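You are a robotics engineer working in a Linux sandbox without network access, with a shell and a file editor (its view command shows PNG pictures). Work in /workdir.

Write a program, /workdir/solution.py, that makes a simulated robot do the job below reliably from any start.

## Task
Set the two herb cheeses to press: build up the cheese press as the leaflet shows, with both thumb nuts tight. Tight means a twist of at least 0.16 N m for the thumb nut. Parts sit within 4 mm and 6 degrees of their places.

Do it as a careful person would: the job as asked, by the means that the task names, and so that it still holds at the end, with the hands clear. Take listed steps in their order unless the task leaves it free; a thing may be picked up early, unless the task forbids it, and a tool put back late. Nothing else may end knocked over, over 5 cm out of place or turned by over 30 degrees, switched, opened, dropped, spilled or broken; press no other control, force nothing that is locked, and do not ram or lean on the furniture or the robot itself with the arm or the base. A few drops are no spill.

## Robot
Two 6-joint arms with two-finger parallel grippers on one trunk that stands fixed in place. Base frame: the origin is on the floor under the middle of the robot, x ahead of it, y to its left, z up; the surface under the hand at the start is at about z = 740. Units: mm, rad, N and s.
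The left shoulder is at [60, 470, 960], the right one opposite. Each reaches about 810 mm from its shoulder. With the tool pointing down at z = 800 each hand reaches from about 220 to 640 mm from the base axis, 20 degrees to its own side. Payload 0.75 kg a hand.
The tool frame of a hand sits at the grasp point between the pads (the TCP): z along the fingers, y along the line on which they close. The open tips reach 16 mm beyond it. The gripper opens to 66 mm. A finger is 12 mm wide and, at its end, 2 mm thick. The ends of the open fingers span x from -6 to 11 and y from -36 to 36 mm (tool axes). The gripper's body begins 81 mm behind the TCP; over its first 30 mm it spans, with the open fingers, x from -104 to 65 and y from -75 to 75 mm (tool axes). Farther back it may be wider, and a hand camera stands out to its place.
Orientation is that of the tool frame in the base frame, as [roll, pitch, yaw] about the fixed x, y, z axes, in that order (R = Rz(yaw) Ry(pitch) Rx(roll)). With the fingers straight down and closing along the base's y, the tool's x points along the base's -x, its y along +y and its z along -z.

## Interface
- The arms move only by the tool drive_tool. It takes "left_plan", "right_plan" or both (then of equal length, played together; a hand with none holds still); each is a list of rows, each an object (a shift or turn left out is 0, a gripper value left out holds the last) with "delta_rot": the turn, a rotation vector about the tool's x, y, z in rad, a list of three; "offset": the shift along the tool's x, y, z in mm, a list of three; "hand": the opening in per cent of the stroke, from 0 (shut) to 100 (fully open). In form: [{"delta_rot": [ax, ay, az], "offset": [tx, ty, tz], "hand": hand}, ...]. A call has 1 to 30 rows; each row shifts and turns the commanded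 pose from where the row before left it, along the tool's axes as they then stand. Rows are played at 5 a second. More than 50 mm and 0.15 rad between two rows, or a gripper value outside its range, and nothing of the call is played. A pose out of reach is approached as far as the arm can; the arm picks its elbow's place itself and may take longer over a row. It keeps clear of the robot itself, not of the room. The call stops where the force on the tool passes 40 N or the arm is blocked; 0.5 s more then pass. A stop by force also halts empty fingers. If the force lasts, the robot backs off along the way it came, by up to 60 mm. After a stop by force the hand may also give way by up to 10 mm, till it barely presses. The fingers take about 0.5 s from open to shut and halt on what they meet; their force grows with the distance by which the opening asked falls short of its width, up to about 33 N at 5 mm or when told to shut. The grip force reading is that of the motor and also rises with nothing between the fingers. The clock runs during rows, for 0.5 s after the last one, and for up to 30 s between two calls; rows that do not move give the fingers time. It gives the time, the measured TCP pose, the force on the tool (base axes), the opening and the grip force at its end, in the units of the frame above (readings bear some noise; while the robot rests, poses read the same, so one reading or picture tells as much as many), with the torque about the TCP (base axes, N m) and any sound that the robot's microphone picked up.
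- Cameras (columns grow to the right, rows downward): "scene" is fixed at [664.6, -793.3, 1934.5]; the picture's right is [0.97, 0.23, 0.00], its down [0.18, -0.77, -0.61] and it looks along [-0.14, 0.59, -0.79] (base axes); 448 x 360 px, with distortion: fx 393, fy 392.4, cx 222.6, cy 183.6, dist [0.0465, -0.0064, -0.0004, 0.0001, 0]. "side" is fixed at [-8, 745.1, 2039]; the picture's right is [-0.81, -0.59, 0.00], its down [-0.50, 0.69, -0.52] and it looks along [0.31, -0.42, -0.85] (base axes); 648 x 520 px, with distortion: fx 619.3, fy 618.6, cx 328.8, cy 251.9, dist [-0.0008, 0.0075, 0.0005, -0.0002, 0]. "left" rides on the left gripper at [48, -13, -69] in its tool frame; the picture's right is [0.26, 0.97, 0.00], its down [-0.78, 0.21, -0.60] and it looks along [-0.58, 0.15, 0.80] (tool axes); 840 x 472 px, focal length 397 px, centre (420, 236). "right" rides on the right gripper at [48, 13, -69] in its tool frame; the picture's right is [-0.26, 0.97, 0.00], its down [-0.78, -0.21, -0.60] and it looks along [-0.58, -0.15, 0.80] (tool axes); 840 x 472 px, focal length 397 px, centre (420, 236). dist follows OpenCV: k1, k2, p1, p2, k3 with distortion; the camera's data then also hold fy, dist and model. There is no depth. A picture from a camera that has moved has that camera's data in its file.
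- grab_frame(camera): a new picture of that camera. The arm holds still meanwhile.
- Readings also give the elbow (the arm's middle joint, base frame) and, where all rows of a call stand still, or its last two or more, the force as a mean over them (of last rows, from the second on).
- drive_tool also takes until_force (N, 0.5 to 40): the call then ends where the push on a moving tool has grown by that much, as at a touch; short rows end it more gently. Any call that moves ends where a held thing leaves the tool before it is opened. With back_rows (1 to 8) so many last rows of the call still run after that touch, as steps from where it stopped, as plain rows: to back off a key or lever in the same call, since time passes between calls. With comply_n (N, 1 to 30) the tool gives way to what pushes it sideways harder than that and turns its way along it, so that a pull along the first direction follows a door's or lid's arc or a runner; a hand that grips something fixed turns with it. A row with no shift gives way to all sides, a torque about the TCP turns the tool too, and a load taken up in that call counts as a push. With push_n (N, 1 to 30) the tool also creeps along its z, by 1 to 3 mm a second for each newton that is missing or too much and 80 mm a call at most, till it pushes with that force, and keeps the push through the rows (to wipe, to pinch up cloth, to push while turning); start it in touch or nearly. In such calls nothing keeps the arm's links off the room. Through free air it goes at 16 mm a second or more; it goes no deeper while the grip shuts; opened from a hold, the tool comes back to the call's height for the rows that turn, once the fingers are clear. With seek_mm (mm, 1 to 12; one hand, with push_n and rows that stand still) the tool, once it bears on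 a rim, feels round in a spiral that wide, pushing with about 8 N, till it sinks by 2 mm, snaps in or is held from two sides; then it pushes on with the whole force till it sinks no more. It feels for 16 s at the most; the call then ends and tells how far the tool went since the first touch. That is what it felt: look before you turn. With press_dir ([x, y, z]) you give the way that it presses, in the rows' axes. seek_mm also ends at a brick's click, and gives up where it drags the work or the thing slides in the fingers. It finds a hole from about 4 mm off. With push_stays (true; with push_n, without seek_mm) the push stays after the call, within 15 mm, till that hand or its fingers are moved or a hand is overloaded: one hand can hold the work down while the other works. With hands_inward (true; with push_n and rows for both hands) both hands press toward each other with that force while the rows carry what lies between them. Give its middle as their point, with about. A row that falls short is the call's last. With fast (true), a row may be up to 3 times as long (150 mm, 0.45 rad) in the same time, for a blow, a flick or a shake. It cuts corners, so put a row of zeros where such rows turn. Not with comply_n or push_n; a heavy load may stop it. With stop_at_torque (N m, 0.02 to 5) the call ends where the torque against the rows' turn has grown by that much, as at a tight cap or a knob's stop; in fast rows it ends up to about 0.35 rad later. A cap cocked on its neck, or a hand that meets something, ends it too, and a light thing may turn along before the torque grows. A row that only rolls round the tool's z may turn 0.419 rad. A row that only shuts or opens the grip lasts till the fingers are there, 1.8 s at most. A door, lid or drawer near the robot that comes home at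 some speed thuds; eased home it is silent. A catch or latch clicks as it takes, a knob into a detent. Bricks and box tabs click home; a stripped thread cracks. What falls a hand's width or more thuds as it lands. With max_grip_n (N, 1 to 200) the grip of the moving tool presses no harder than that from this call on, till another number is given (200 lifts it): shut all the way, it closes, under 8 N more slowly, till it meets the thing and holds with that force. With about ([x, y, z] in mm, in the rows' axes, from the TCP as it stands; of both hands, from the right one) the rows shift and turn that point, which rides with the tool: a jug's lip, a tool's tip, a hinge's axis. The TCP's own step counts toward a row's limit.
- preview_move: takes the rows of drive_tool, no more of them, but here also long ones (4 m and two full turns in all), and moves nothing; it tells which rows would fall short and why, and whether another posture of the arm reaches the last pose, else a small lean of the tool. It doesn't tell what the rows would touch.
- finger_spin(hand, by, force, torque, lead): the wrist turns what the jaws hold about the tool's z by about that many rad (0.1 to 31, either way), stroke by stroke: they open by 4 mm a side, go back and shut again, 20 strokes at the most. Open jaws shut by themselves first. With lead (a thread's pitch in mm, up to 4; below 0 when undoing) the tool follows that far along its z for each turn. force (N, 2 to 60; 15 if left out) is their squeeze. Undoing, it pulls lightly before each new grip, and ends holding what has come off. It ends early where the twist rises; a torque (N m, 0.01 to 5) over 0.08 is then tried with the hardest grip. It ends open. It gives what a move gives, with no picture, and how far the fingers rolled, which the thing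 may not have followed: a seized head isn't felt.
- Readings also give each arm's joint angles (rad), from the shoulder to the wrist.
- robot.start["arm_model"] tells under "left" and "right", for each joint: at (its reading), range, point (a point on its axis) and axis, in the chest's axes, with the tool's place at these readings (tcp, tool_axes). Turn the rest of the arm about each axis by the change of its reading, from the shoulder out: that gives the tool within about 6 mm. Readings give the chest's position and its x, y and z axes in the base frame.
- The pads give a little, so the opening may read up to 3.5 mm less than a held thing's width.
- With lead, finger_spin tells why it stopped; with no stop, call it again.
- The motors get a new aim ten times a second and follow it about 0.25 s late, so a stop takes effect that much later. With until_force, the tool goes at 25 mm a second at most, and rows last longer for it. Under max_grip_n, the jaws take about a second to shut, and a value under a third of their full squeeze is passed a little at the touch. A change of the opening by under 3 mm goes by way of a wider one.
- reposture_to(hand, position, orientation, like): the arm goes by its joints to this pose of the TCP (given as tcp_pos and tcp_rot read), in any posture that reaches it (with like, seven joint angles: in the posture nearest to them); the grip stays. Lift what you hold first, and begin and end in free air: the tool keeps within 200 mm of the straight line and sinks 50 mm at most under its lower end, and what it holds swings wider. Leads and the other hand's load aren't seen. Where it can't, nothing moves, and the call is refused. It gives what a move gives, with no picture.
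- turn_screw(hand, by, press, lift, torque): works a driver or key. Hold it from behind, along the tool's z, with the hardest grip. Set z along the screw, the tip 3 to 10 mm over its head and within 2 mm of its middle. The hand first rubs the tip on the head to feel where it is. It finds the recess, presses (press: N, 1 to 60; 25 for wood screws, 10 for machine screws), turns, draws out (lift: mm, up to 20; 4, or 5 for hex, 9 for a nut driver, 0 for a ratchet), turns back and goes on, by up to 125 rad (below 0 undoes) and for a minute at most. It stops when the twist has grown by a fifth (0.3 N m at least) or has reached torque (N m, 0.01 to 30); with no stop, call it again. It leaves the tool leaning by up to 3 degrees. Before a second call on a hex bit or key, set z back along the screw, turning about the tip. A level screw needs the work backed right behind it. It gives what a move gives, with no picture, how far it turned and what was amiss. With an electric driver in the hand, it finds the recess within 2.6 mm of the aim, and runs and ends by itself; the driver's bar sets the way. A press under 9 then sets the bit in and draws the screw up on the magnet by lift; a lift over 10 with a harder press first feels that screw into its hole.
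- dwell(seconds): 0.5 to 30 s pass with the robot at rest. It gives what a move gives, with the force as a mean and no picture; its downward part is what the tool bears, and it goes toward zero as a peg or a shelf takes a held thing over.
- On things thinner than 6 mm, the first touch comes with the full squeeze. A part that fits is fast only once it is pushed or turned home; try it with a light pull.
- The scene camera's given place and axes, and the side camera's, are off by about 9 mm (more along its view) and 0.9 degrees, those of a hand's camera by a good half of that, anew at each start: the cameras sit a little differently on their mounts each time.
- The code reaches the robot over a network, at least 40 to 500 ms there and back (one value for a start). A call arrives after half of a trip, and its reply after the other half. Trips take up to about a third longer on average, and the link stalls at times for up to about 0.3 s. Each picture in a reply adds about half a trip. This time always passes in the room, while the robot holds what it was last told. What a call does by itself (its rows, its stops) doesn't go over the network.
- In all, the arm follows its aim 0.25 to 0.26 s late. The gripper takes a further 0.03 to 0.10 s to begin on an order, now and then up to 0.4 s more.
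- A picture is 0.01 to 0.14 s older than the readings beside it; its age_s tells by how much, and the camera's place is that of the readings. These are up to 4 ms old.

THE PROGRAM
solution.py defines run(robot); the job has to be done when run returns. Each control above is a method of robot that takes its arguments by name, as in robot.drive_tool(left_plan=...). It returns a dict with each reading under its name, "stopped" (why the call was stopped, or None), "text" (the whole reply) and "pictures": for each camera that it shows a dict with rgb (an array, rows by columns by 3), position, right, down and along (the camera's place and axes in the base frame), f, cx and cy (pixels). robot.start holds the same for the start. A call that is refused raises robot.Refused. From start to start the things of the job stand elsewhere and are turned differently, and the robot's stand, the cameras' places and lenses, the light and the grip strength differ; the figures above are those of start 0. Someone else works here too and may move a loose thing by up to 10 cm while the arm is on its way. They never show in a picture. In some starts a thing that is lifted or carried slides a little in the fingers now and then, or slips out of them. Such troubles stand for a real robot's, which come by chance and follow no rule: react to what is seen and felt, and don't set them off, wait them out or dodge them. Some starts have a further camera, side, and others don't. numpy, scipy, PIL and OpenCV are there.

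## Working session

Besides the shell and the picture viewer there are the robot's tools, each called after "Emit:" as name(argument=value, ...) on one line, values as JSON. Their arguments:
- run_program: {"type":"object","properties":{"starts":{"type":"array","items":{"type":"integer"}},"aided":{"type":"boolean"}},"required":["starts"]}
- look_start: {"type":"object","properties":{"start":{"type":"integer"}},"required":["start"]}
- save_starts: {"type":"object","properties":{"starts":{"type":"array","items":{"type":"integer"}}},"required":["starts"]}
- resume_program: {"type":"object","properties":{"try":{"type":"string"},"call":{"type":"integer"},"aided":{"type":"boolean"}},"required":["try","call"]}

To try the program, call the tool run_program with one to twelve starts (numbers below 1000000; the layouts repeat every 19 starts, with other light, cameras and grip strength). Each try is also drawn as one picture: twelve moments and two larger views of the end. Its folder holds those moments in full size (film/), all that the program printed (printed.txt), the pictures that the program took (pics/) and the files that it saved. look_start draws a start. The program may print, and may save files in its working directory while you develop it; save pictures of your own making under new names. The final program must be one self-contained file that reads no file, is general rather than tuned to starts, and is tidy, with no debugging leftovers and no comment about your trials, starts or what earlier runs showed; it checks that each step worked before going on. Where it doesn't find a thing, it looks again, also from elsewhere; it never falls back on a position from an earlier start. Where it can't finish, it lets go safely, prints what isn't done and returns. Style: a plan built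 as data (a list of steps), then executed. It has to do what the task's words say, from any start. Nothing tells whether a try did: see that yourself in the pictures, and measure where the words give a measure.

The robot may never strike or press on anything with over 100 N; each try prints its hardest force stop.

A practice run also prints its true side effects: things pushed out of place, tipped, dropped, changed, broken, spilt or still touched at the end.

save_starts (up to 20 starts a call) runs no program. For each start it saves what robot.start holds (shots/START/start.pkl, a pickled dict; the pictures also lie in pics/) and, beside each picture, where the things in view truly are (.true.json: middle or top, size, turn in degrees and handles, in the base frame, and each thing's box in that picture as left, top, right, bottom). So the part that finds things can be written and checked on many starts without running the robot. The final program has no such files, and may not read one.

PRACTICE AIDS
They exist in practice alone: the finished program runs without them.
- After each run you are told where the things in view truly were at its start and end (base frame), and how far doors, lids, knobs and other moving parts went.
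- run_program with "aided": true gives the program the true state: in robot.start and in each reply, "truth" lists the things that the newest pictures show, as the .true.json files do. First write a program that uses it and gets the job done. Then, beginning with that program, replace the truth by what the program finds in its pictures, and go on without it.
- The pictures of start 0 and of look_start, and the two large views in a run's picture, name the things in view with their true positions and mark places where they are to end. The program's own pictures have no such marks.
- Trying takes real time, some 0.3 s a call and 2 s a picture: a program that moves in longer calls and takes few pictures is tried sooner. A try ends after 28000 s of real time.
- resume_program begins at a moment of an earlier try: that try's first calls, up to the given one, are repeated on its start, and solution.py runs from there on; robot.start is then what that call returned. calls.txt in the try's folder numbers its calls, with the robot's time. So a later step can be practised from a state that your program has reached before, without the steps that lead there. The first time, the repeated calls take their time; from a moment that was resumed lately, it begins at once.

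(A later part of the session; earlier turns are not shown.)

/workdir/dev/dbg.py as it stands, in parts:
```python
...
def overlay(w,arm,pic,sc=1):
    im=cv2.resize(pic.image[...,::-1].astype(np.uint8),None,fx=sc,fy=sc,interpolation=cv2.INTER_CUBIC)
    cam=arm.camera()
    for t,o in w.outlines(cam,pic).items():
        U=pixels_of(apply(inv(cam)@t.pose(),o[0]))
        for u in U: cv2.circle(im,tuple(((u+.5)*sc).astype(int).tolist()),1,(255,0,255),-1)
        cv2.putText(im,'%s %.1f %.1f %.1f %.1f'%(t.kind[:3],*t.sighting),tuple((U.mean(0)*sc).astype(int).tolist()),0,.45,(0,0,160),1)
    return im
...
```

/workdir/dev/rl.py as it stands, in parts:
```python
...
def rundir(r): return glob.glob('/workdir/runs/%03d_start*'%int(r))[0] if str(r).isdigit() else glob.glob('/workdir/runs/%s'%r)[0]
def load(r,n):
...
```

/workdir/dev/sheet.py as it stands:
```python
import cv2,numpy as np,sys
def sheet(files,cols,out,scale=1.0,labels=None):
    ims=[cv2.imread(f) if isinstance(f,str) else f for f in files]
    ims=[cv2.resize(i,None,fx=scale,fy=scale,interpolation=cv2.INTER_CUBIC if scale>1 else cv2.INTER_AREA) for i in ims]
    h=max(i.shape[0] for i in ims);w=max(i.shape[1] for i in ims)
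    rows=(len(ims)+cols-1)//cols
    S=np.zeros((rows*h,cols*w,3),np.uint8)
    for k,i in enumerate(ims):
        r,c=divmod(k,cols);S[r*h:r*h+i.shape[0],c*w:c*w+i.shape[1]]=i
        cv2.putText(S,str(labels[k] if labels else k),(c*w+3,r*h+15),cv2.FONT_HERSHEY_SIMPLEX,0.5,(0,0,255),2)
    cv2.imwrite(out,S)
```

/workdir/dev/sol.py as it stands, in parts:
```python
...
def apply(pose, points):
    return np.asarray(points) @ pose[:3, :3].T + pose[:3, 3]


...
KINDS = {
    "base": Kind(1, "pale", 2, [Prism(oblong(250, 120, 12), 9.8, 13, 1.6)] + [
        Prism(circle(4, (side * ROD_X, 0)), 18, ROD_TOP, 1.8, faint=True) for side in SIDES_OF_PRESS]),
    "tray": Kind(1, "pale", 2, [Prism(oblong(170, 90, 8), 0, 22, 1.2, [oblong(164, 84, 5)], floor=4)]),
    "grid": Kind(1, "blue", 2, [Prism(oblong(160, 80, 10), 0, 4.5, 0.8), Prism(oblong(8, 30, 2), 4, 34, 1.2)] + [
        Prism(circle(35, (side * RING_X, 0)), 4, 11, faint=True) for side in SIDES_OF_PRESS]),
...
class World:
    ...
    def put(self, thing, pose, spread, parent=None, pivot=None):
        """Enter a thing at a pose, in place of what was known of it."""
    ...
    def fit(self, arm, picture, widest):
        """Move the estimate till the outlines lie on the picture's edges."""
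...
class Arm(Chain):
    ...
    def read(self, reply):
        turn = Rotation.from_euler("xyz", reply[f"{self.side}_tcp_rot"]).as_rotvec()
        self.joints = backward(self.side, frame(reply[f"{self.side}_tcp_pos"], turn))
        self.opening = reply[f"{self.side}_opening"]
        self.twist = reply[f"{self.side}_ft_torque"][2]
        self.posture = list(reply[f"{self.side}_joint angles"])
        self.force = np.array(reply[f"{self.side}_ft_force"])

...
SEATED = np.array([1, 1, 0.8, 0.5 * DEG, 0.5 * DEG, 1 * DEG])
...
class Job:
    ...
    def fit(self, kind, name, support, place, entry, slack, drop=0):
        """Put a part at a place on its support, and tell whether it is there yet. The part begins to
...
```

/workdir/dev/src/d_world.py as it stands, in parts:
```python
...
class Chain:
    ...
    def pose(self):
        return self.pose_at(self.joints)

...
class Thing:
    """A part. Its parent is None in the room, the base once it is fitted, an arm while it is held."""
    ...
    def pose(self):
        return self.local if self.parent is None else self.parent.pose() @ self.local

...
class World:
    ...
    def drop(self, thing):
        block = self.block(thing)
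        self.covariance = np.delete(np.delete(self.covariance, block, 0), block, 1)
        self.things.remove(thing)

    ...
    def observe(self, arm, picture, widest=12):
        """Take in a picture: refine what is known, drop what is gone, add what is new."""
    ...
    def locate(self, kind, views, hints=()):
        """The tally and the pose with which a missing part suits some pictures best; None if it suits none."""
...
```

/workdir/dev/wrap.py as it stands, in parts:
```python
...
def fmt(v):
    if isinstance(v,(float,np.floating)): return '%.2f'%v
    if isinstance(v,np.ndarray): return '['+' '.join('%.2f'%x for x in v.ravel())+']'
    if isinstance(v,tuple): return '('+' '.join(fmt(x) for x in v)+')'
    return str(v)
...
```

```bash
cd /workdir/dev; sed -n 1,300p src/g_job.py
```

```text
# ---------------------------------------------------------------------------- the job

# Views of the table from an arm: its swing towards the middle, the tool's distance from the shoulder
# and its height, and the hand's turn and tilt in degrees.
VIEWS = [(-8, 290, 1080, 0, -15), (14, 290, 1080, 0, -15), (36, 290, 1080, 0, -15), (58, 330, 1080, 0, -15),
         (40, 400, 1010, 0, 15), (20, 450, 1020, 75, 0), (35, 430, 1020, -85, 10), (5, 400, 1010, 0, 15)]
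PARKED = (-10, 260, 1040, 0, 0)

# How far a part may be from where it is thought to be, as shifts and turns.
YIELDED = np.array([0.1, 0.1, 0.1, 0.4 * DEG, 0.2 * DEG, 0.3 * DEG])  # for each degree of the hand's slant
SEATED = np.array([1, 1, 0.8, 0.5 * DEG, 0.5 * DEG, 1 * DEG])
AMISS = np.array([4, 4, 5, 5 * DEG, 5 * DEG, 3 * DEG])
JOSTLED = np.array([0.6, 0.6, 0, 0, 0, 0.3 * DEG])

TIPS = corners((3,), (-30, 30), (16,))
PITCH, NUT_HOME, NUT_GAPE = 1.25, 171.0, 50
TIGHT = 0.16 + 0.07  # N m beyond the free-running twist: what is asked, and a margin for the reading
ATTEMPTS = 8
DETOUR = 5.0  # the cost of setting a part down on its way


def view_pose(arm, swing, distance, height, turn, tilt):
    inward = 1 if arm.side == "right" else -1
    spot = SHOULDERS[arm.side] * (1, 1, 0) + apply(spin(inward * swing * DEG), (distance, 0, height))
    return frame(spot) @ pointing(inward * (swing + turn) * DEG, tilt * DEG)


def turned_like(kind, pose, model):
    """Of the poses in which a part looks the same, the one whose heading is nearest to the model's."""
    angle = bearing((inv(pose) @ model)[:2, 0])
    return pose @ spin(np.pi * round(angle / np.pi) if KINDS[kind].turns else angle)


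def in_place(thing, seat, leeway=3.5):
    error = inv(turned_like(thing.kind, seat, thing.pose())) @ thing.pose()
    return norm(error[:2, 3]) < 3.5 and error[2, 3] < leeway and norm(turn_of(error)) < 8 * DEG


class Job:
    def __init__(self, robot):
        self.arms = [Arm(robot, side) for side in SHOULDERS]
        self.world, self.clutter = World(self.arms), Clutter()
        self.parts = {}

    # ------------------------------------------------------------------------ moving and looking

    def terrain(self, *without, besides=()):
        if not self.parts:
            return Terrain([], np.full(MAP_SHAPE, ROD_TOP, np.float32))
        things = [thing for thing in self.world.things if thing not in without and thing.parent not in self.arms]
        return Terrain([*things, *besides], self.clutter.heights())

    def held_by(self, arm):
        return next((thing for thing in self.world.things if thing.parent is arm), None)

    def travel(self, arm, goal, opening=None):
        """Move one arm to a pose, with the other one out of the way."""
        for other in self.arms:
            if other is not arm and not other.parked:
                self.park(other)
        self.move(arm, goal, opening)

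    def move(self, arm, goal, opening=None):
        thing = self.held_by(arm)
        load = np.zeros((0, 3)) if thing is None else apply(
            thing.local, np.vstack([skin(prism.vertices, 12) for prism in thing.prisms]))
        arm.parked = False
        if arm.adrift:
            arm.follow([within_reach(arm, rise(50) @ arm.pose())])
            arm.anchor()
        arm.follow(route(arm, goal, self.terrain(), load), opening)
        arm.learn_sag()

    def park(self, arm):
        self.move(arm, view_pose(arm, *PARKED))
        arm.parked = True

    def look(self, arm, widest=12, looseness=0):
        picture = arm.picture()
        picture.mask_fingers(arm.mount)
        before_look(self, arm, picture, widest)  #dbg
        if looseness:
            self.world.follow_slide(arm, picture, self.held_by(arm), looseness)
        self.world.observe(arm, picture, widest)
        self.clutter.add(self.world, arm.camera(), picture)
        show(self, arm, picture)  #dbg
        return arm, picture

    def inspect(self, spot, distance, count, last=None):
        """Look at a spot from several sides, other than that from which an arm has looked last."""
        views = []
        for arm, pose in itertools.islice(vantages(self.arms, spot, distance, self.terrain(), last), count):
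            self.travel(arm, pose, 66)
            views.append(self.look(arm))
        return views

    def survey(self):
        """Look over the table with both hands, calibrate the arms and find the parts."""
        self.parts.clear()
        self.world.forget()
        views = []
        for arm in self.arms:
            for view in VIEWS:
                self.travel(arm, view_pose(arm, *view), 66)
                views.append((arm, arm.picture()))
            pictures = [picture for _, picture in views[-len(VIEWS):]]
            arm.mount = find_mount(pictures, MOUNTS[arm.side])
            for picture in pictures:
                picture.mask_fingers(arm.mount)
        postures = [arm.joints for arm in self.arms]
        align_roughly(views)
        for arm, picture in reversed(views):
            self.world.observe(arm, picture)
        self.world.covariance *= 9
        for arm, picture in views:
            self.world.observe(arm, picture)
            self.clutter.add(self.world, arm.camera(), picture)
            show(self, arm, picture)  #dbg
        for arm, joints in zip(self.arms, postures):
            arm.joints = joints
        if not self.world.loose("base"):
            raise Setback("the press's base was not found")
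        base = self.parts["base"] = self.world.loose("base")[0]
        base.pinned = True
        self.inspect(base.pose()[:3, 3] + 40 * UP, 320, 3)
        return True

    def press_seen(self):
        """Whether the last picture agrees with where the press is thought to stand."""
        sighting = pooled([part.sighting for part in self.parts.values()])
        return sighting.share < 0.15 or sighting.sharp > 0.33

    def find_press(self):
        """Look at the press from above, and enter it anew if it has been moved."""
        base = self.parts["base"]
        for arm, pose in itertools.islice(vantages(self.arms, base.pose()[:3, 3], 430, self.terrain()), 5):
            self.travel(arm, pose, 66)
            self.world.doubt(base, 4 * JOSTLED)
            _, picture = self.look(arm, 26)
            if base.seen() and self.press_seen():
                return
            unexplained = self.world.unexplained(arm.camera(), picture, [])
            for _, found, kind in self.world.discover(arm.camera(), *unexplained):
                if kind == "base":
                    for other in self.world.things[:]:
                        if other.parent is None and not other.pinned and base.prisms[0].distance(
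                                apply(inv(found), other.pose()[:3, 3])) < 5:
                            self.world.drop(other)
                    self.world.put(base, turned_like(kind, found, base.pose()), ON_TABLE)
                    self.world.fit(arm, picture, 26)
        raise Setback("the press was not found again")

    def to_fit(self, kind):
        return KINDS[kind].count - sum(part.kind == kind for part in self.parts.values())

    def search(self, kind, near=None):
        """Look about till all parts of a kind are accounted for, first where one was seen last."""
        views = [(arm, view_pose(arm, *view)) for arm in self.arms for view in VIEWS]
        if near is not None:
            views = [*itertools.islice(vantages(self.arms, near, 360, self.terrain()), 4), *views]
        for arm, pose in views:
            if len(self.world.loose(kind)) >= self.to_fit(kind):
                break
            self.travel(arm, pose, 66)
            self.look(arm)

    def lose(self, thing):
        """Strike a part off and look for it."""
        near = thing.pose()[:3, 3]
        if thing in self.world.things:
            self.world.drop(thing)
        self.search(thing.kind, np.r_[near[:2], TABLE])

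    # ------------------------------------------------------------------------ picking and placing

    def relay(self, thing, starts, ends, goal, terrain):
        """The cost of the easiest way to the goal by way of a place on the table, and its first transfer."""
        relays = []
        for place in free_places(thing.kind, terrain, self.clutter, goal[:3, 3]) if starts and ends else ():
            first = transfer_between(starts, holds(starts, thing.kind, place, PICK_HOVER, terrain), place)
            second = first and transfer_between(holds(ends, thing.kind, place, PICK_HOVER, terrain), ends, goal)
            if second:
                relays.append((first.cost + second.cost + DETOUR, first))
            if len(relays) == 8:
                break
        return min(relays, key=lambda relay: relay[0], default=(np.inf, None))

    def plan(self, kind, goal, hover):
        """How to take the next part, which one, and whether it goes straight to the goal."""
        if not self.world.loose(kind):
            self.search(kind)
        things = self.world.loose(kind)[:self.to_fit(kind)]
        if not things:
            raise Setback(f"no {kind} was found")
        ways, plans = ways_for(self.arms, kind), []
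        ends = holds(ways, kind, goal, hover, self.terrain(things[0]))
        for thing in things:
            terrain = self.terrain(thing)
            starts = holds(ways, kind, thing.pose(), PICK_HOVER, terrain, SLANTS.get(kind, ()))
            self.dbg = ends, starts  #dbg
            transfer = transfer_between({way: hold for way, hold in starts.items() if not hold.slant[0]}, ends, goal)
            plans.append((transfer.cost if transfer else np.inf, transfer, thing, True))
            if min(plan[0] for plan in plans) > 3 * DETOUR:
                plans.append((*self.relay(thing, starts, ends, goal, terrain), thing, False))
        cost, *plan = min(plans, key=lambda plan: plan[0])
        if cost == np.inf:
            self.inspect(things[0].pose()[:3, 3], 330, 2)
            raise Setback(f"no arm can bring the {kind} to its place")
        return plan

    def confirm(self, arm, thing):
        """Look whether a loose part is still where it was."""
        before = thing.pose()
        self.world.doubt(thing, (2, 2, 0, 0, 0, 1 * DEG))
        self.look(arm, 26)
        trace("hover", sighting=thing.sighting, moved=(thing.pose() - before)[:3, 3])  #dbg
        if not (thing in self.world.things and thing.seen()):
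            self.lose(thing)
            raise Setback(f"the {thing.kind} is not where it was")
        if norm((thing.pose() - before)[:3, 3]) > 10:
            raise Setback(f"the {thing.kind} has been moved")

    def take(self, thing, transfer):
        arm, grip, planned = transfer.arm, transfer.grip, thing.pose()
        tips = TIPS * (1, grip.width / 60, 1)
        gate = max(prism.high for prism in thing.prisms) - apply(transfer.approach, tips)[:, 2].min() + 6

        def target():
            return turned_like(thing.kind, thing.pose(), planned) @ transfer.approach

        self.travel(arm, rise(PICK_HOVER) @ target(), 66)
        arm.anchor()
        self.confirm(arm, thing)
        arm.open_to(roomy_gape(grip.width, target(), self.terrain(thing)))
        arm.lower(rise(gate + 4) @ target(), tips, 0, 2)
        self.confirm(arm, thing)
        short = arm.lower(target(), tips, gate, 1, 1.5 if transfer.slant[0] else 0)
        trace("down", short=short)  #dbg
        if short < 3:
            arm.shut(12 if thing.kind == "cheese" else 200)
            trace("shut", opening=arm.opening)  #dbg
            if arm.grips(grip.width):
                aside = apply(inv(arm.pose()) @ target(), FINGERTIP)[1]
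                held = frame(-aside * arm.pose()[:3, 1]) @ target() @ inv(transfer.grasp)
                self.world.put(thing, held, IN_FINGERS * 0.3 + YIELDED * norm(transfer.slant), arm, FINGERTIP)
                arm.transfer = transfer
                return arm.lift(25)
        arm.open_to(gape(grip.width))
        arm.lift(40)
        self.lose(thing)
        raise Setback(f"the fingers missed the {thing.kind}")

    def check_hold(self, arm, thing, looseness):
        """Look at the part in the fingers, which may have slid."""
        if not arm.grips(arm.transfer.grip.width):
            raise Setback(f"the {thing.kind} has left the fingers")
        self.look(arm, 36, looseness)
        trace("held", sighting=thing.sighting, at=thing.local[:3, 3], axis=thing.local[:3, 2],  #dbg
              press=pooled([part.sighting for part in self.parts.values()]))  #dbg

    def stance(self, arm, thing, pose, hover, model):
        """The easiest pose of the tool that gives the held part this pose, preferably like the model; or None."""
        tools = pose @ symmetries(thing.kind) @ inv(thing.local)
        cost, number = easiest(arm, tools, hover, gape(arm.transfer.grip.width), self.terrain(),
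                               3 * norm((tools - model)[:, :3, :3], axis=(1, 2)))
        return tools[number] if cost < np.inf else None

    def bring(self, arm, thing, seat, model, entry, slack, beyond):
        """Lower the held part into its seat, a function that gives its pose as it is known at the time.
        The tool keeps the heading of the model pose."""
        def tool_pose():
            return turned_like(thing.kind, seat(), model @ thing.local) @ inv(thing.local)

        leeway = np.clip(0.45 * entry, 3.5, 6)
        for _ in range(4):
            self.travel(arm, rise(entry + 35) @ tool_pose())
            self.check_hold(arm, thing, 1)
            if norm(turn_of(inv(model) @ tool_pose())) > 8 * DEG:
                model = self.stance(arm, thing, seat(), entry + 35, model)
                if model is None:
                    raise Setback(f"the {thing.kind} has turned too far in the fingers")
                continue
            if not self.press_seen():
                raise Setback("the press is not where it was")
            probes = apply(thing.local, thing.prisms[0].rim[::8] * 0.85)
            arm.lower(rise(entry + 9) @ tool_pose(), probes, 0, 2)
            self.check_hold(arm, thing, 0.3)
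            short = arm.lower(tool_pose(), probes, entry + 5, slack, beyond, feel=True)
            self.check_hold(arm, thing, 0.4)
            for _ in range(2):
                if leeway < short < entry - 6:
                    arm.lift(6)
                    short = arm.lower(tool_pose(), probes, short + 3, slack, beyond, feel=True)
                    self.check_hold(arm, thing, 0.4)
            trace("placed", short=short, error=(inv(seat()) @ thing.pose())[:3, 3], tilt=tilt_of(thing.pose()) / DEG)  #dbg
            if in_place(thing, seat(), leeway):
                return
            arm.lift(15)
```

```bash
cd /workdir/dev; sed -n 300,560p src/g_job.py; cat wrap.py main_sol.py use.sh build.py rl.py
```

```text
            arm.lift(15)
            self.world.doubt(self.parts["base"], 3 * JOSTLED)
        raise Setback(f"the {thing.kind} does not go into its place")

    def let_go(self, arm, thing, support, parent):
        """Open the fingers and draw back; the part is taken to settle straight down on its support's level."""
        near = inv(support) @ thing.pose()
        arm.relax()
        arm.open_to(roomy_gape(arm.transfer.grip.width, arm.pose(), self.terrain()))
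        self.world.put(thing, support @ frame(near[:3, 3] * (1, 1, 0), UP * bearing(near[:2, 0])), SEATED, parent)
        arm.lift(30)
        self.move(arm, within_reach(arm, rise(45) @ arm.pose()), 66)

    def set_down(self, arm, thing, tool):
        """Lower the held part on to the table, where it would stand if the tool had this pose."""
        place = tool @ inv(arm.transfer.grasp)
        self.travel(arm, rise(35) @ tool)
        self.check_hold(arm, thing, 1)
        level = self.stance(arm, thing, place, 35, tool)
        if level is not None:
            tool = level
        tool = rise(TABLE - apply(tool @ thing.local, thing.prisms[0].vertices)[:, 2].min()) @ tool
        self.travel(arm, rise(25) @ tool)
        short = arm.lower(tool, TIPS, 10, 3, 3)
        trace("set", short=short, level=level is not None)  #dbg
        self.let_go(arm, thing, place, None)
        self.world.doubt(thing, SHIFTED / 3)
        self.look(arm, 26)

    def check_seat(self, arm, thing, seat):
        """Look at a part from above and from the side. It counts as seated unless it is not there, or a
        pose outside of its place suits the pictures better."""
        start = self.world.snapshot()
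        views = [self.look(arm), *self.inspect(apply(seat(), thing.prisms[0].middle), 260, 1, arm)]
        hoped = self.world.snapshot()
        self.world.restore(start)
        seated = pooled(self.world.review(views, thing, 12))
        self.world.restore(start)
        self.world.doubt(thing, AMISS)
        amiss = pooled(self.world.review(views, thing, 26))
        trace("seat", seated=seated, amiss=amiss, error=(inv(seat()) @ thing.pose())[:3, 3], tilt=tilt_of(thing.pose()) / DEG)  #dbg
        if amiss.sharp < max(seated.sharp + 0.12, 0.45):
            self.world.restore(hoped)
            if seated.share > 0.1 and (seated.coloured < 0.5 or seated.sharp < 0.2):
                self.lose(thing)
                raise Setback(f"the {thing.kind} did not stay in the press")
        elif not in_place(thing, seat()) or tilt_of(thing.pose()) > 4 * DEG:
            self.world.put(thing, thing.pose(), SEATED)
            raise Setback(f"the {thing.kind} sits askew")

    def fit(self, kind, name, support, place, entry, slack, drop=0):
        """Put a part at a place on its support, and tell whether it is there yet. The part begins to
        engage at `entry` above the pose in which it is let go, lined up to within `slack`, and then
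        slides down by `drop`."""
        def seat():
            return self.parts[support].pose() @ frame(place)

        transfer, thing, direct = self.plan(kind, seat() @ rise(drop), entry + 35)
        trace("plan", arm=transfer.arm.side, cost=transfer.cost, direct=direct,  #dbg
              tilt=180 - tilt_of(transfer.grasp) / DEG, at=thing.pose()[:3, 3])  #dbg
        arm, tool = transfer.arm, transfer.goal @ transfer.grasp
        self.take(thing, transfer)
        if not direct:
            self.set_down(arm, thing, tool)
            return False
        self.world.doubt(self.parts[support], JOSTLED)
        self.bring(arm, thing, lambda: seat() @ rise(drop), tool, entry, slack, 0 if drop else 3)
        self.let_go(arm, thing, seat(), self.parts["base"])
        self.check_seat(arm, thing, seat)
        self.parts[name] = thing
        return True

    def make_room(self):
        """Move a part that the finished press would hem in to a freer place; tell whether none is left."""
        press = Thing("base")
        press.prisms, press.local = FINISHED_PRESS, self.parts["base"].pose()
        for thing in [thing for kind in ("spring", "washer", "nut") for thing in self.world.loose(kind)]:
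            ways, later = ways_for(self.arms, thing.kind), self.terrain(thing, besides=[press])
            if not any(hold.cost < 16 for hold in holds(ways, thing.kind, thing.pose(), PICK_HOVER, later).values()):
                goal = press.pose() @ rise(ROD_TOP)
                starts = holds(ways, thing.kind, thing.pose(), PICK_HOVER, self.terrain(thing))
                cost, transfer = self.relay(thing, starts, holds(ways, thing.kind, goal, 0, later), goal, later)
                if cost < 30:
                    self.take(thing, transfer)
                    self.set_down(transfer.arm, thing, transfer.goal @ transfer.grasp)
                    return False
        return True

    # ------------------------------------------------------------------------ screwing

    def straddle(self, arm, nut, grasps):
        """Look at a nut and lower the open fingers around it, midway in the stroke; return the stroke's poses."""
        self.travel(arm, within_reach(arm, rise(45) @ frame(nut.pose()[:3, 3]) @ grasps[len(grasps) // 2]), 66)
        arm.anchor()
        self.world.doubt(self.parts["base"], JOSTLED)
        self.world.doubt(nut, (0, 0, 1.5, 0, 0, 10 * DEG))
        self.look(arm, 18)
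        trace("nut", sighting=nut.sighting, at=nut.local[:3, 3])  #dbg
        if nut.sighting.coloured < 0.5:
            raise Setback("the nut is not seen on its rod")
        tools = frame(nut.pose()[:3, 3]) @ grasps
        arm.open_to(NUT_GAPE)
        if arm.lower(tools[len(tools) // 2], TIPS * (1, 0.5, 1), 18, 1.5) > 3:
            raise Setback("the fingers do not get around the nut")
        arm.learn_droop()
        return tools

    def grip_nut(self, arm):
        arm.shut(200)
        if not arm.grips(GRIPS["nut"][0].width):
            raise Setback("the fingers missed the nut")

    def run_down(self, arm, nut, tools, twists):
        """Screw a nut down by about one and a half turns, and tell whether it has come to a stop.
        The twists that are read while it runs free are added to the list."""
        angle = (len(tools) - 1) * STROKE_STEP
        sink, back = PITCH * angle / (2 * np.pi), tools[len(tools) // 2::-1]
        pressed = np.array([rise(-depth) for depth in np.linspace(1.5, 1.5 + sink, len(tools))])
        for _ in range(1 + int(8 / angle)):
            arm.sweep_to(back)
            self.grip_nut(arm)
            nearly_home = nut.local[2, 3] - sink < NUT_HOME + 1.8
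            stopped = arm.sweep(pressed @ tools, 0.05 if nearly_home else 0.145, stop_at_torque=0.14)
            trace("stroke", stopped=stopped, twist=arm.twist, force=arm.force, off=apply(arm.pose(), PAD) - apply(nut.pose(), KNOB))  #dbg
            if not stopped:
                twists.append(arm.twist)
                nut.local = nut.local @ rise(-sink) @ spin(-angle)
            arm.open_to(NUT_GAPE)
            if stopped:
                break
            tools = rise(-sink) @ tools
            back = tools[::-1]
        return stopped

    def tighten(self, name):
        """Run a nut down to its washer, then twist it till the wrist's torque shows that it is tight."""
        nut, twists, stopped = self.parts[name], [], False
        on_rod = [part for part in self.parts.values() if norm((part.pose() - nut.pose())[:2, 3]) < 6]
        arm, grasps = longest_stroke(self.arms, frame(nut.pose()[:3, 3]), self.terrain(*on_rod))
        trace("arc", arm=arm.side, n=len(grasps), tilt=180 - tilt_of(grasps[0]) / DEG)  #dbg
        for _ in range(9):
            tools = self.straddle(arm, nut, grasps)
            if not stopped or nut.local[2, 3] > NUT_HOME + 2.5:
                stopped = self.run_down(arm, nut, tools, twists)
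                continue
            enough = np.median([0.1, *twists]) + TIGHT
            arm.sweep_to(tools[len(tools) // 2:max(len(tools) // 2 - 3, 0):-1])
            self.grip_nut(arm)
            twist, stopped = arm.wring(nut.pose()[:3, 3], enough), False
            arm.open_to(NUT_GAPE)
            if twist > enough:
                print(f"The {name} is tight: {twist - enough + TIGHT:.2f} N m beyond its free run.")
                return True
        raise Setback(f"the {name} does not get tight")

    # ------------------------------------------------------------------------ setbacks

    def resting_place(self, arm, thing):
        """A pose of the tool in which the held part stands on a free spot nearby."""
        terrain, choices = self.terrain(), []
        for place in free_places(thing.kind, terrain, self.clutter, thing.pose()[:3, 3]):
            tools = place @ symmetries(thing.kind) @ arm.transfer.grasp
            cost, number = easiest(arm, tools, PICK_HOVER, gape(arm.transfer.grip.width), terrain)
            if cost < np.inf:
                choices.append((cost + 0.3 * len(choices), tools[number]))
            if len(choices) == 10:
                break
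        if not choices:
            raise Setback(f"there is no spot on which to set the {thing.kind} down")
        return min(choices, key=lambda choice: choice[0])[1]

    def free_hands(self):
        """Set a part that is still held down on a free spot, and look for one that has been lost."""
        for arm in self.arms:
            thing = self.held_by(arm)
            if thing is None:
                if arm.opening < 36:
                    arm.open_to(round(arm.opening) + 14)
            elif not arm.grips(arm.transfer.grip.width):
                self.lose(thing)
            else:
                self.set_down(arm, thing, self.resting_place(arm, thing))

    def recover(self):
        self.free_hands()
        if self.parts and not self.press_seen():
            self.find_press()

    def clear_away(self):
        self.free_hands()
        for arm in self.arms:
            if not arm.parked:
                self.park(arm)
        return True


Step = namedtuple("Step", "title action details")


def fit(name, support, place, entry, slack, drop=0):
    return Step(f"fit the {name}", Job.fit, (name.split()[-1], name, support, place, entry, slack, drop))


def on_rod(name, side, height, slack):
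    return fit(name, "base", (side * ROD_X, 0, height), ROD_TOP - height, slack)


PAIR = (("first", -1), ("second", 1))
PLAN = [
    Step("find the parts", Job.survey, ()),
    fit("tray", "base", (0, 0, 13), 12, 0.8),
    fit("grid", "tray", (0, 0, 4), 18, 0.8),
    *[fit(f"{which} mould", "grid", (side * RING_X, 0, 5), 7, 0.7) for which, side in PAIR],
    *[fit(f"{which} cheese", f"{which} mould", (0, 0, 4), 23, 0.8, drop=33) for which, _ in PAIR],
    *[fit(f"{which} follower", f"{which} mould", (0, 0, 50), 10, 0.6) for which, _ in PAIR],
    Step("make room for the last parts", Job.make_room, ()),
    on_rod("bar", 0, 112, 0.7),
    *[on_rod(f"{which} spring", side, 128, 0.6) for which, side in PAIR],
    *[on_rod(f"{which} washer", side, 164, 0.6) for which, side in PAIR],
    *[on_rod(f"{which} nut", side, 178, 0.5) for which, side in PAIR],
    *[Step(f"tighten the {which} nut", Job.tighten, (f"{which} nut",)) for which, _ in PAIR],
]


def persevere(job, step, setbacks):
    """Try a step till it has worked, clearing up after each setback; tell whether it has."""
    upset = False
    for _ in range(ATTEMPTS):
        try:
            if upset:
                job.recover()
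            upset = False
            if step.action(job, *step.details):
                return True
        except setbacks as setback:
            print(f"Setback while trying to {step.title}: {setback}")
            trace("SETBACK", why=str(setback))  #dbg
            upset = True
    return False


def run(robot):
    job, setbacks = Job(robot), (Setback, robot.Refused, np.linalg.LinAlgError)
    to_do = list(PLAN)
    job, to_do = resume(job, to_do)  #dbg
    while to_do and persevere(job, to_do[0], setbacks):
        to_do.pop(0)
        checkpoint(job, to_do)  #dbg
    if not persevere(job, Step("clear the hands", Job.clear_away, ()), setbacks):
        print("The hands could not be cleared.")
    print("Not done: " + "; ".join(step.title for step in to_do) if to_do else "The cheeses are set to press.")
# development wrapper: counts calls, saves checkpoints and overlays, prints traces
import os,sys,pickle,time,traceback
os.environ['OMP_NUM_THREADS']='1'
import numpy as np,cv2
import sol
from dbg import overlay
BUDGET=1700;MAXT=4200
class Proxy:
    def __init__(s,robot,n=0): s.__dict__.update(robot=robot,n=n,start=robot.start,Refused=robot.Refused,last=robot.start,limit=n+BUDGET,t0=time.time(),truth=None,gauge=np.zeros(3))
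    def __getattr__(s,k):
        f=getattr(s.robot,k)
        def g(**kw):
            if s.n>s.limit or time.time()>s.t0+MAXT: raise KeyboardInterrupt('budget')
            s.n+=1;r=f(**kw)
            if 't' in r: s.last=r
            if k=='grab_frame': s.truth=r.get('truth')
            if k=='grab_frame': cv2.imwrite('raw_%04d.png'%s.n,r['pictures'][kw['camera']]['rgb'][...,::-1],[16,1])
            if r.get('stopped'): trace('STOPPED',why=r['stopped'][:90])
            for l in r.get('text','').split('\n'):
                if 'sound' in l or 'heard' in l: trace('SOUND',l=l[:100])
            return r
        return g
P=None;LOG=None;SHOWN=0
QUIET={'lower','turn','hover','held'}
def fmt(v):
    if isinstance(v,(float,np.floating)): return '%.2f'%v
    if isinstance(v,np.ndarray): return '['+' '.join('%.2f'%x for x in v.ravel())+']'
    if isinstance(v,tuple): return '('+' '.join(fmt(x) for x in v)+')'
    return str(v)
def trace(tag,**kw):
    line='%d %s '%(P.n,tag)+' '.join('%s=%s'%(k,fmt(v)) for k,v in kw.items())
    LOG.write(line+'\n');LOG.flush()
    if tag not in QUIET and VERBOSE: print(line)
def dump(job,name):
    for a in job.arms: a.robot=None
    pickle.dump((P.n,job),open(name,'wb'))
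    for a in job.arms: a.robot=P
def middle(t):
    V=np.vstack([p.vertices for p in t.prisms]);m=(V.min(0)+V.max(0))/2
    return sol.apply(t.pose(),m)
def truth(job,arm):
    T=P.truth if isinstance(P.truth,list) else P.truth['things']
    pickle.dump(T,open('tr_%04d.pkl'%P.n,'wb'))
    def near(t):
        c=[x for x in T if x['name'].split()[-1]==t.kind]
        return min(c,key=lambda x:np.linalg.norm(x['centre']-middle(t))) if c else None
    b=job.parts['base'];tb=near(b)
    if tb: P.gauge=tb['centre']-middle(b)
    t=job.held_by(arm);x=t and near(t)
    if x:
        yaw=(x['yaw']-np.degrees(sol.bearing(t.pose()[:2,0]))+90)%180-90 if sol.KINDS[t.kind].turns else 0
        trace('truth',kind=t.kind,err=x['centre']-middle(t)-P.gauge,yaw=float(yaw),tilt=(float(x.get('tilt',0)),float(np.degrees(sol.tilt_of(t.pose())))),inhand=sol.apply(np.linalg.inv(arm.pose()),x['centre']-P.gauge),base=bool(tb))
def show(job,arm,pic):
    global SHOWN
    SHOWN+=1
    try:
        if P.truth and job.parts: truth(job,arm)
    except Exception: traceback.print_exc(file=LOG)
    cv2.imwrite('ov_%04d_%03d.jpg'%(P.n,SHOWN),overlay(job.world,arm,pic),[1,85])
def before_look(job,arm,pic,widest):
    c,job.clutter=job.clutter,None
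    job.dbg=(arm.side,pic.joints,pic.opening,pic.tint,widest)
    dump(job,'look_%04d.pkl'%P.n);job.clutter=c
def checkpoint(job,todo):
    dump(job,'ck_%04d.pkl'%P.n);trace('step',name=todo[0].title if todo else 'end',t=P.last['t'],cpu=time.process_time(),wall=time.time()-P.t0)
VERBOSE=False;JOB=None
def setup(robot,ck=None):
    global P,LOG
    LOG=open('trace.txt','w')
    n,old=pickle.load(open(ck,'rb')) if ck else (0,None)
    P=Proxy(robot,n)
    def resume(job,todo):
        global JOB
        JOB=job=old or job
        if old:
            for a in job.arms: a.robot=P;a.droop=np.zeros(6)
            for t in job.world.things: t.prisms=sol.KINDS[t.kind].prisms
            todo=[s for s in todo[1:] if s.title.replace('fit the ','') not in job.parts]
        return job,todo
    sol.trace,sol.show,sol.checkpoint,sol.before_look,sol.resume=trace,show,checkpoint,before_look,resume
    return P
import sys
sys.path.insert(0,'/workdir/dev')
import wrap,sol,traceback
RESUME=None
def run(robot):
    P=wrap.setup(robot,RESUME)
    try: sol.run(P)
    except BaseException:
        traceback.print_exc(file=sys.stdout);wrap.dump(wrap.JOB,'fail.pkl')
#!/bin/bash
# use.sh [run call] : build, and set the checkpoint from which solution.py resumes
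cd /workdir/dev; python build.py
if [ -n "$1" ]; then d=$(ls -d /workdir/runs/$1*|head -1); sed "s#^RESUME=None#RESUME='$d/ck_$(printf %04d $2).pkl'#" main_sol.py > ../solution.py; else cp main_sol.py ../solution.py; fi
python -c "import sol"
import glob,re,sys
src=''.join(open(f).read() for f in sorted(glob.glob('/workdir/dev/src/*.py')))
open('/workdir/dev/sol.py','w').write(src)
# replay a look offline: rl.py run call -> returns job, arm, picture
from dbg import *
import os
def rundir(r): return glob.glob('/workdir/runs/%03d_start*'%int(r))[0] if str(r).isdigit() else glob.glob('/workdir/runs/%s'%r)[0]
def load(r,n):
    d=rundir(r);n=int(n)
    _,job=pickle.load(open(d+'/look_%04d.pkl'%n,'rb'))
    for t in job.world.things: t.prisms=KINDS[t.kind].prisms;t.pinned=getattr(t,'pinned',t.kind=='base')
    side,q,op,tint,widest=job.dbg
    arm=[a for a in job.arms if a.side==side][0]
    rgb=cv2.imread(d+'/raw_%04d.png'%n)[...,::-1]
    pic=Picture(rgb,q,op,tint);pic.mask_fingers(arm.mount)
    return job,arm,pic,widest
sol.trace=lambda *a,**k:None
```

```bash
cd /workdir/dev; cat dbg.py; cat rs.py; cat zz.py; ls; ls /workdir/runs | tail -30; df -h /workdir | tail -1
```

```text
import numpy as np,cv2,pickle,glob,re,time
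import sol
from sol import *
from sheet import sheet
np.set_printoptions(precision=2,suppress=True,linewidth=170)
PAL=np.array([(90,160,90),(255,255,255),(40,40,40),(0,0,255),(80,150,220),(255,0,0),(128,0,128)],np.uint8)
def joints(r,h):
    M=np.eye(4);M[:3,:3]=Rotation.from_euler('xyz',r[h+'_tcp_rot']).as_matrix();M[:3,3]=r[h+'_tcp_pos'];return backward(h,M)
def overlay(w,arm,pic,sc=1):
    im=cv2.resize(pic.image[...,::-1].astype(np.uint8),None,fx=sc,fy=sc,interpolation=cv2.INTER_CUBIC)
    cam=arm.camera()
    for t,o in w.outlines(cam,pic).items():
        U=pixels_of(apply(inv(cam)@t.pose(),o[0]))
        for u in U: cv2.circle(im,tuple(((u+.5)*sc).astype(int).tolist()),1,(255,0,255),-1)
        cv2.putText(im,'%s %.1f %.1f %.1f %.1f'%(t.kind[:3],*t.sighting),tuple((U.mean(0)*sc).astype(int).tolist()),0,.45,(0,0,160),1)
    return im
def truthpose(t):
    return frame((*t['centre'][:2],t['foot_top_z'][0]),(0,0,t['yaw']*DEG))
# replay the survey of a recorded run; compare with the truth
from rl import *
import json,sys,io
def camera_of(f):
    j=json.load(open(f));M=np.eye(4);R=np.array([j['right'],j['down'],j['along']]).T
    u,_,v=np.linalg.svd(R);M[:3,:3]=u@v;M[:3,3]=j['position'];return M
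def recorded(r):
    d=rundir(r);raws=sorted(glob.glob(d+'/raw_*.png'));js=sorted(f for f in glob.glob(d+'/pics/*.json') if '/000_' not in f)
    js.sort(key=lambda f:int(f.split('/')[-1].split('_')[0]))
    mounts={}
    for raw,j in zip(raws,js):
        f=raw.replace('raw_','look_').replace('.png','.pkl')
        side=j.split('_')[-1][:-5]
        if side not in mounts and os.path.exists(f):
            s,q,*_=pickle.load(open(f,'rb'))[1].dbg;assert s==side
            mounts[side]=inv(forward(side,q))@camera_of(j)
    out=[]
    for raw,j in zip(raws,js):
        side=j.split('_')[-1][:-5]
        out.append((int(raw[-8:-4]),side,backward(side,camera_of(j)@inv(mounts.get(side,MOUNTS[side]))),raw))
    return out
class R: start=None
def survey(r,skip=0):
    rec=recorded(r)[skip:];job=pickle.load(open(sorted(glob.glob(rundir(r)+'/ck_*.pkl'))[0],'rb'))[1]
    old=job.arms;job=Job.__new__(Job);job.arms=old
    for a in old: Chain.__init__(a,a.side)
    job.world,job.clutter,job.parts=World(job.arms),Clutter(),{}
    it=iter(rec);job.shown=[]
    def picture(arm):
        n,side,q,raw=next(it);assert side==arm.side,(n,side)
        arm.joints=q;p=Picture(cv2.imread(raw)[...,::-1],q,66.,arm.tint);arm.tint=p.tint;p.n=n;return p
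    Arm.picture=picture;job.travel=lambda *a,**k:None
    sides=iter([x[1] for x in rec[16:]])
    sol.vantages=lambda arms,*a,**k:(([x for x in arms if x.side==s][0],None) for s in sides)
    sol.before_look=lambda *a:None
    sol.show=lambda job,arm,pic:job.shown.append((pic.n,overlay(job.world,arm,pic))) if KEEP else None
    try: job.survey()
    except Setback as e: print('SETBACK',e)
    return job
KEEP=False
def middle(t):
    V=np.vstack([p.vertices for p in t.prisms]);return apply(t.pose(),(V.min(0)+V.max(0))/2)
def compare(job,r):
    T={}
    for f in sorted(glob.glob('/workdir/shots/%d/pics/*.true.json'%(int(r.split('start')[1])%19))):
        j=json.load(open(f))
        for t in j if isinstance(j,list) else j['things']: T[t['name'],tuple(t['centre'])]=t
    T=list(T.values());rows=[];extra=[]
    for t in job.world.things:
        c=[x for x in T if x['name'].split()[-1]==t.kind];x=min(c,key=lambda x:norm(x['centre']-middle(t))) if c else None
        if x is None or norm(x['centre']-middle(t))>40: extra.append((t.kind,middle(t).round().tolist(),round(t.evidence,1)))
        else: rows.append((t,np.array(x['centre']),middle(t)))
    A=np.array([x[1][:2] for x in rows]);B=np.array([x[2][:2] for x in rows]);a,b=A-A.mean(0),B-B.mean(0)
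    th=np.arctan2((b[:,0]*a[:,1]-b[:,1]*a[:,0]).sum(),(a*b).sum());E=a-b@spin(th)[:2,:2].T
    e=norm(E,axis=1);w=np.argsort(-e)[:3]
    print(r,'n',len(rows),'rms %.1f'%np.sqrt((e**2).mean()),'base',[E[i].round(1) for i,x in enumerate(rows) if x[0].kind=='base'],'worst',[(rows[i][0].kind,round(float(e[i]),1)) for i in w],'extra',extra,
          np.round(job.parts['base'].sighting,2) if job.parts else '',flush=True)
if __name__=='__main__':
    for s in sys.argv[1:]:
        r=s if '_' in s else '032_start'+s
        t=time.process_time();compare(survey(r),r)
# zz.py run:call[:x0:y0:x1:y1] ... : raw above, overlay (found-sharp green, else magenta) below
from rl import *
import sys
def one(spec):
    a=spec.split(':');r,n=a[0],a[1]
    r=r if '_' in r else '032_start'+r
    job,arm,pic,w=load(r,n);job.world.observe(arm,pic,w)
    x0,y0,x1,y1=map(int,a[2:6]) if len(a)>2 else (190,0,650,380)
    sc=560/(x1-x0)
    raw=cv2.resize(cv2.imread(rundir(r)+'/raw_%04d.png'%int(n))[y0:y1,x0:x1],None,fx=sc,fy=sc,interpolation=cv2.INTER_CUBIC)
    im=raw.copy();cam=arm.camera();O=job.world.outlines(cam,pic)
    job.world.measure(arm,pic,O,2);owners,roles,offsets,found,g,points=job.world.dbg
    for u,o,f in zip(pixels_of(apply(inv(cam),points)),offsets,found): cv2.circle(im,tuple(((u+.5-(x0,y0))*sc).astype(int).tolist()),1,(0,160,0) if f and abs(o)<1.3 else (255,0,255),-1)
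    print(spec,[(t.kind,*np.round(t.sighting,2).tolist()) for t in O if t.sighting.share>.2])
    return np.vstack([raw,im])
ims=[one(s) for s in sys.argv[1:]]
H=max(i.shape[0] for i in ims)
cv2.imwrite('/workdir/view/a.png',np.hstack([np.pad(i,((0,H-i.shape[0]),(0,0),(0,0))) for i in ims]))
__pycache__
ba.pkl
ba.py
build.py
cal.py
col.pkl
dbg.py
edit.py
evo.py
fing.pkl
jump.py
kin0.py
lab.py
lib0.py
lib1.py
lw.sh
main_sol.py
mon.sh
ortho.py
ov.py
res.py
res2.py
rl.py
rs.py
sheet.py
sol.py
src
src_bak1
src_bak2
src_bak3
t1.py
t10.py
t11.py
t12.py
t13.py
t14.py
t15.py
t16.out
t16.py
t17.py
t18.py
t19.py
t2.py
t20.py
t21.py
t22.py
t3.py
t30.py
t31.py
t4.py
t5.py
t6.py
t7.py
t8.py
t9.py
tj.py
top.py
use.sh
vis0.py
wrap.py
zoom.py
zz.py
016_start8
017_start8
018_start8
019_start8
020_start2
021_start2
022_start8
023_start8
024_start8
025_start8
026_start8
027_start8
028_start8
029_start8
030_start8
031_start17
031_start2
031_start5
032_start10
032_start12
032_start15
032_start16
032_start19
032_start2
032_start20
032_start3
032_start4
032_start6
032_start7
032_start9
/dev/vda        252G  6.9G   75G   9% /
```

```bash
cd /workdir/dev; python - <<'E'
import re
s=open('dbg.py').read()
s=s.replace("from sheet import sheet","from sheet import sheet\nSighting.__new__.__defaults__=(0,)")
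s=s.replace("'%s %.1f %.1f %.1f %.1f'%(t.kind[:3],*t.sighting)","'%s %.1f %.1f %.1f %.1f'%(t.kind[:3],*t.sighting[:4])")
open('dbg.py','w').write(s)
E
python build.py
cat > loc.py <<'E'
# loc.py run kind calls... : locate a missing part in recorded looks
from rl import *
import sys
from wrap import fmt
r,kind,calls=sys.argv[1],sys.argv[2],list(map(int,sys.argv[3:]))
job,arm,pic,w=load(r,calls[0])
known=set(job.world.things)
views=[]
for n in calls:
    j,a,p,w=load(r,n);a=[x for x in job.arms if x.side==a.side][0]
    job.world.observe(a,p);views.append((a,p))
    for t in job.world.things[:]:
        if t not in known and KINDS[t.kind].colour==KINDS[kind].colour: print('dropping',t.kind,t.pose()[:3,3]);job.world.drop(t)
    f=rundir(r)+'/tr_%04d.pkl'%n
    if os.path.exists(f): print([(x['name'],x['centre'],x['yaw'],x.get('tilt')) for x in pickle.load(open(f,'rb')) if x['name'].split()[-1]==kind])
sol.trace=lambda tag,**k:print(tag,' '.join('%s=%s'%(a,fmt(b)) for a,b in k.items()))
t=time.process_time()
res=job.world.locate(kind,views)
print('time',time.process_time()-t)
if res:
    th=Thing(kind);job.world.put(th,res[1],SEATED);print(res[0],apply(res[1],th.prisms[0].middle),res[1][:3,2])
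ims=[]
for a,p in views:
    a.joints=p.joints;job.world.fit(a,p,5);ims.append(overlay(job.world,a,p))
while len(ims)%2: ims.append(ims[0]*0)
cv2.imwrite('/workdir/view/a.png',np.vstack([np.hstack(ims[i:i+2]) for i in range(0,len(ims),2)]))
E
export OMP_NUM_THREADS=1; timeout 250 python loc.py 032_start6 spring 554 556 559 561
```

```text
[('press spring', [434.0, -159.0, 886.0], -79.0, 0), ('press spring', [359.0, -356.0, 749.0], 9.0, 90)]
[('press spring', [434.0, -159.0, 886.0], -79.0, 0), ('press spring', [359.0, -356.0, 749.0], 9.0, 90)]
[('press spring', [434.0, -159.0, 886.0], -79.0, 0), ('press spring', [359.0, -356.0, 749.0], 9.0, 90)]
[('press spring', [434.0, -159.0, 886.0], -79.0, 0), ('press spring', [359.0, -356.0, 749.0], 9.0, 90)]
guess leaning=False start=[360.83 -374.48 748.70] at=[359.90 -374.88 748.72] tilt=90.00 sighting=(4.00 0.73 0.99 0.99 17.06) tally=68.25
guess leaning=True start=[360.83 -374.48 748.70] at=[360.21 -374.74 748.87] tilt=89.18 sighting=(4.00 0.74 0.99 0.99 17.50) tally=70.00
guess leaning=False start=[363.74 -372.96 766.70] at=[360.09 -374.80 748.71] tilt=90.00 sighting=(4.00 0.74 0.99 0.99 17.31) tally=69.25
guess leaning=True start=[363.74 -372.96 766.70] at=[361.26 -374.19 748.77] tilt=89.19 sighting=(4.00 0.72 1.00 1.00 17.25) tally=69.00
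guess leaning=False start=[359.46 -368.42 740.00] at=[359.53 -363.95 739.99] tilt=0.03 sighting=(4.00 0.36 0.86 0.46 -0.81) tally=-3.25
guess leaning=True start=[359.46 -368.42 740.00] at=[354.30 -361.41 726.67] tilt=15.69 sighting=(4.00 0.53 0.96 0.63 6.94) tally=27.75
guess leaning=False start=[357.71 -351.67 758.00] at=[356.27 -347.42 739.99] tilt=0.01 sighting=(4.00 0.37 0.73 0.46 -4.00) tally=-16.00
guess leaning=True start=[357.71 -351.67 758.00] at=[354.43 -347.82 744.88] tilt=13.63 sighting=(4.00 0.47 0.82 0.55 1.50) tally=6.00
guess leaning=False start=[356.24 -346.97 740.00] at=[356.53 -347.51 740.00] tilt=0.01 sighting=(4.00 0.39 0.74 0.46 -3.06) tally=-12.25
guess leaning=True start=[356.24 -346.97 740.00] at=[352.96 -349.36 720.44] tilt=9.43 sighting=(4.00 0.44 0.96 0.69 3.88) tally=15.50
guess leaning=False start=[781.02 -292.63 748.70] at=[780.66 -291.61 748.70] tilt=90.00 sighting=(0.45 0.89 0.06 0.06 -5.50) tally=-5.50
guess leaning=True start=[781.02 -292.63 748.70] at=[781.17 -291.91 748.41] tilt=91.79 sighting=(0.47 0.89 0.16 0.16 -3.75) tally=-3.75
time 24.532995767000003
69.25000000000001 [ 357.32 -357.01  748.71] [-0.15  0.99  0.  ]
```

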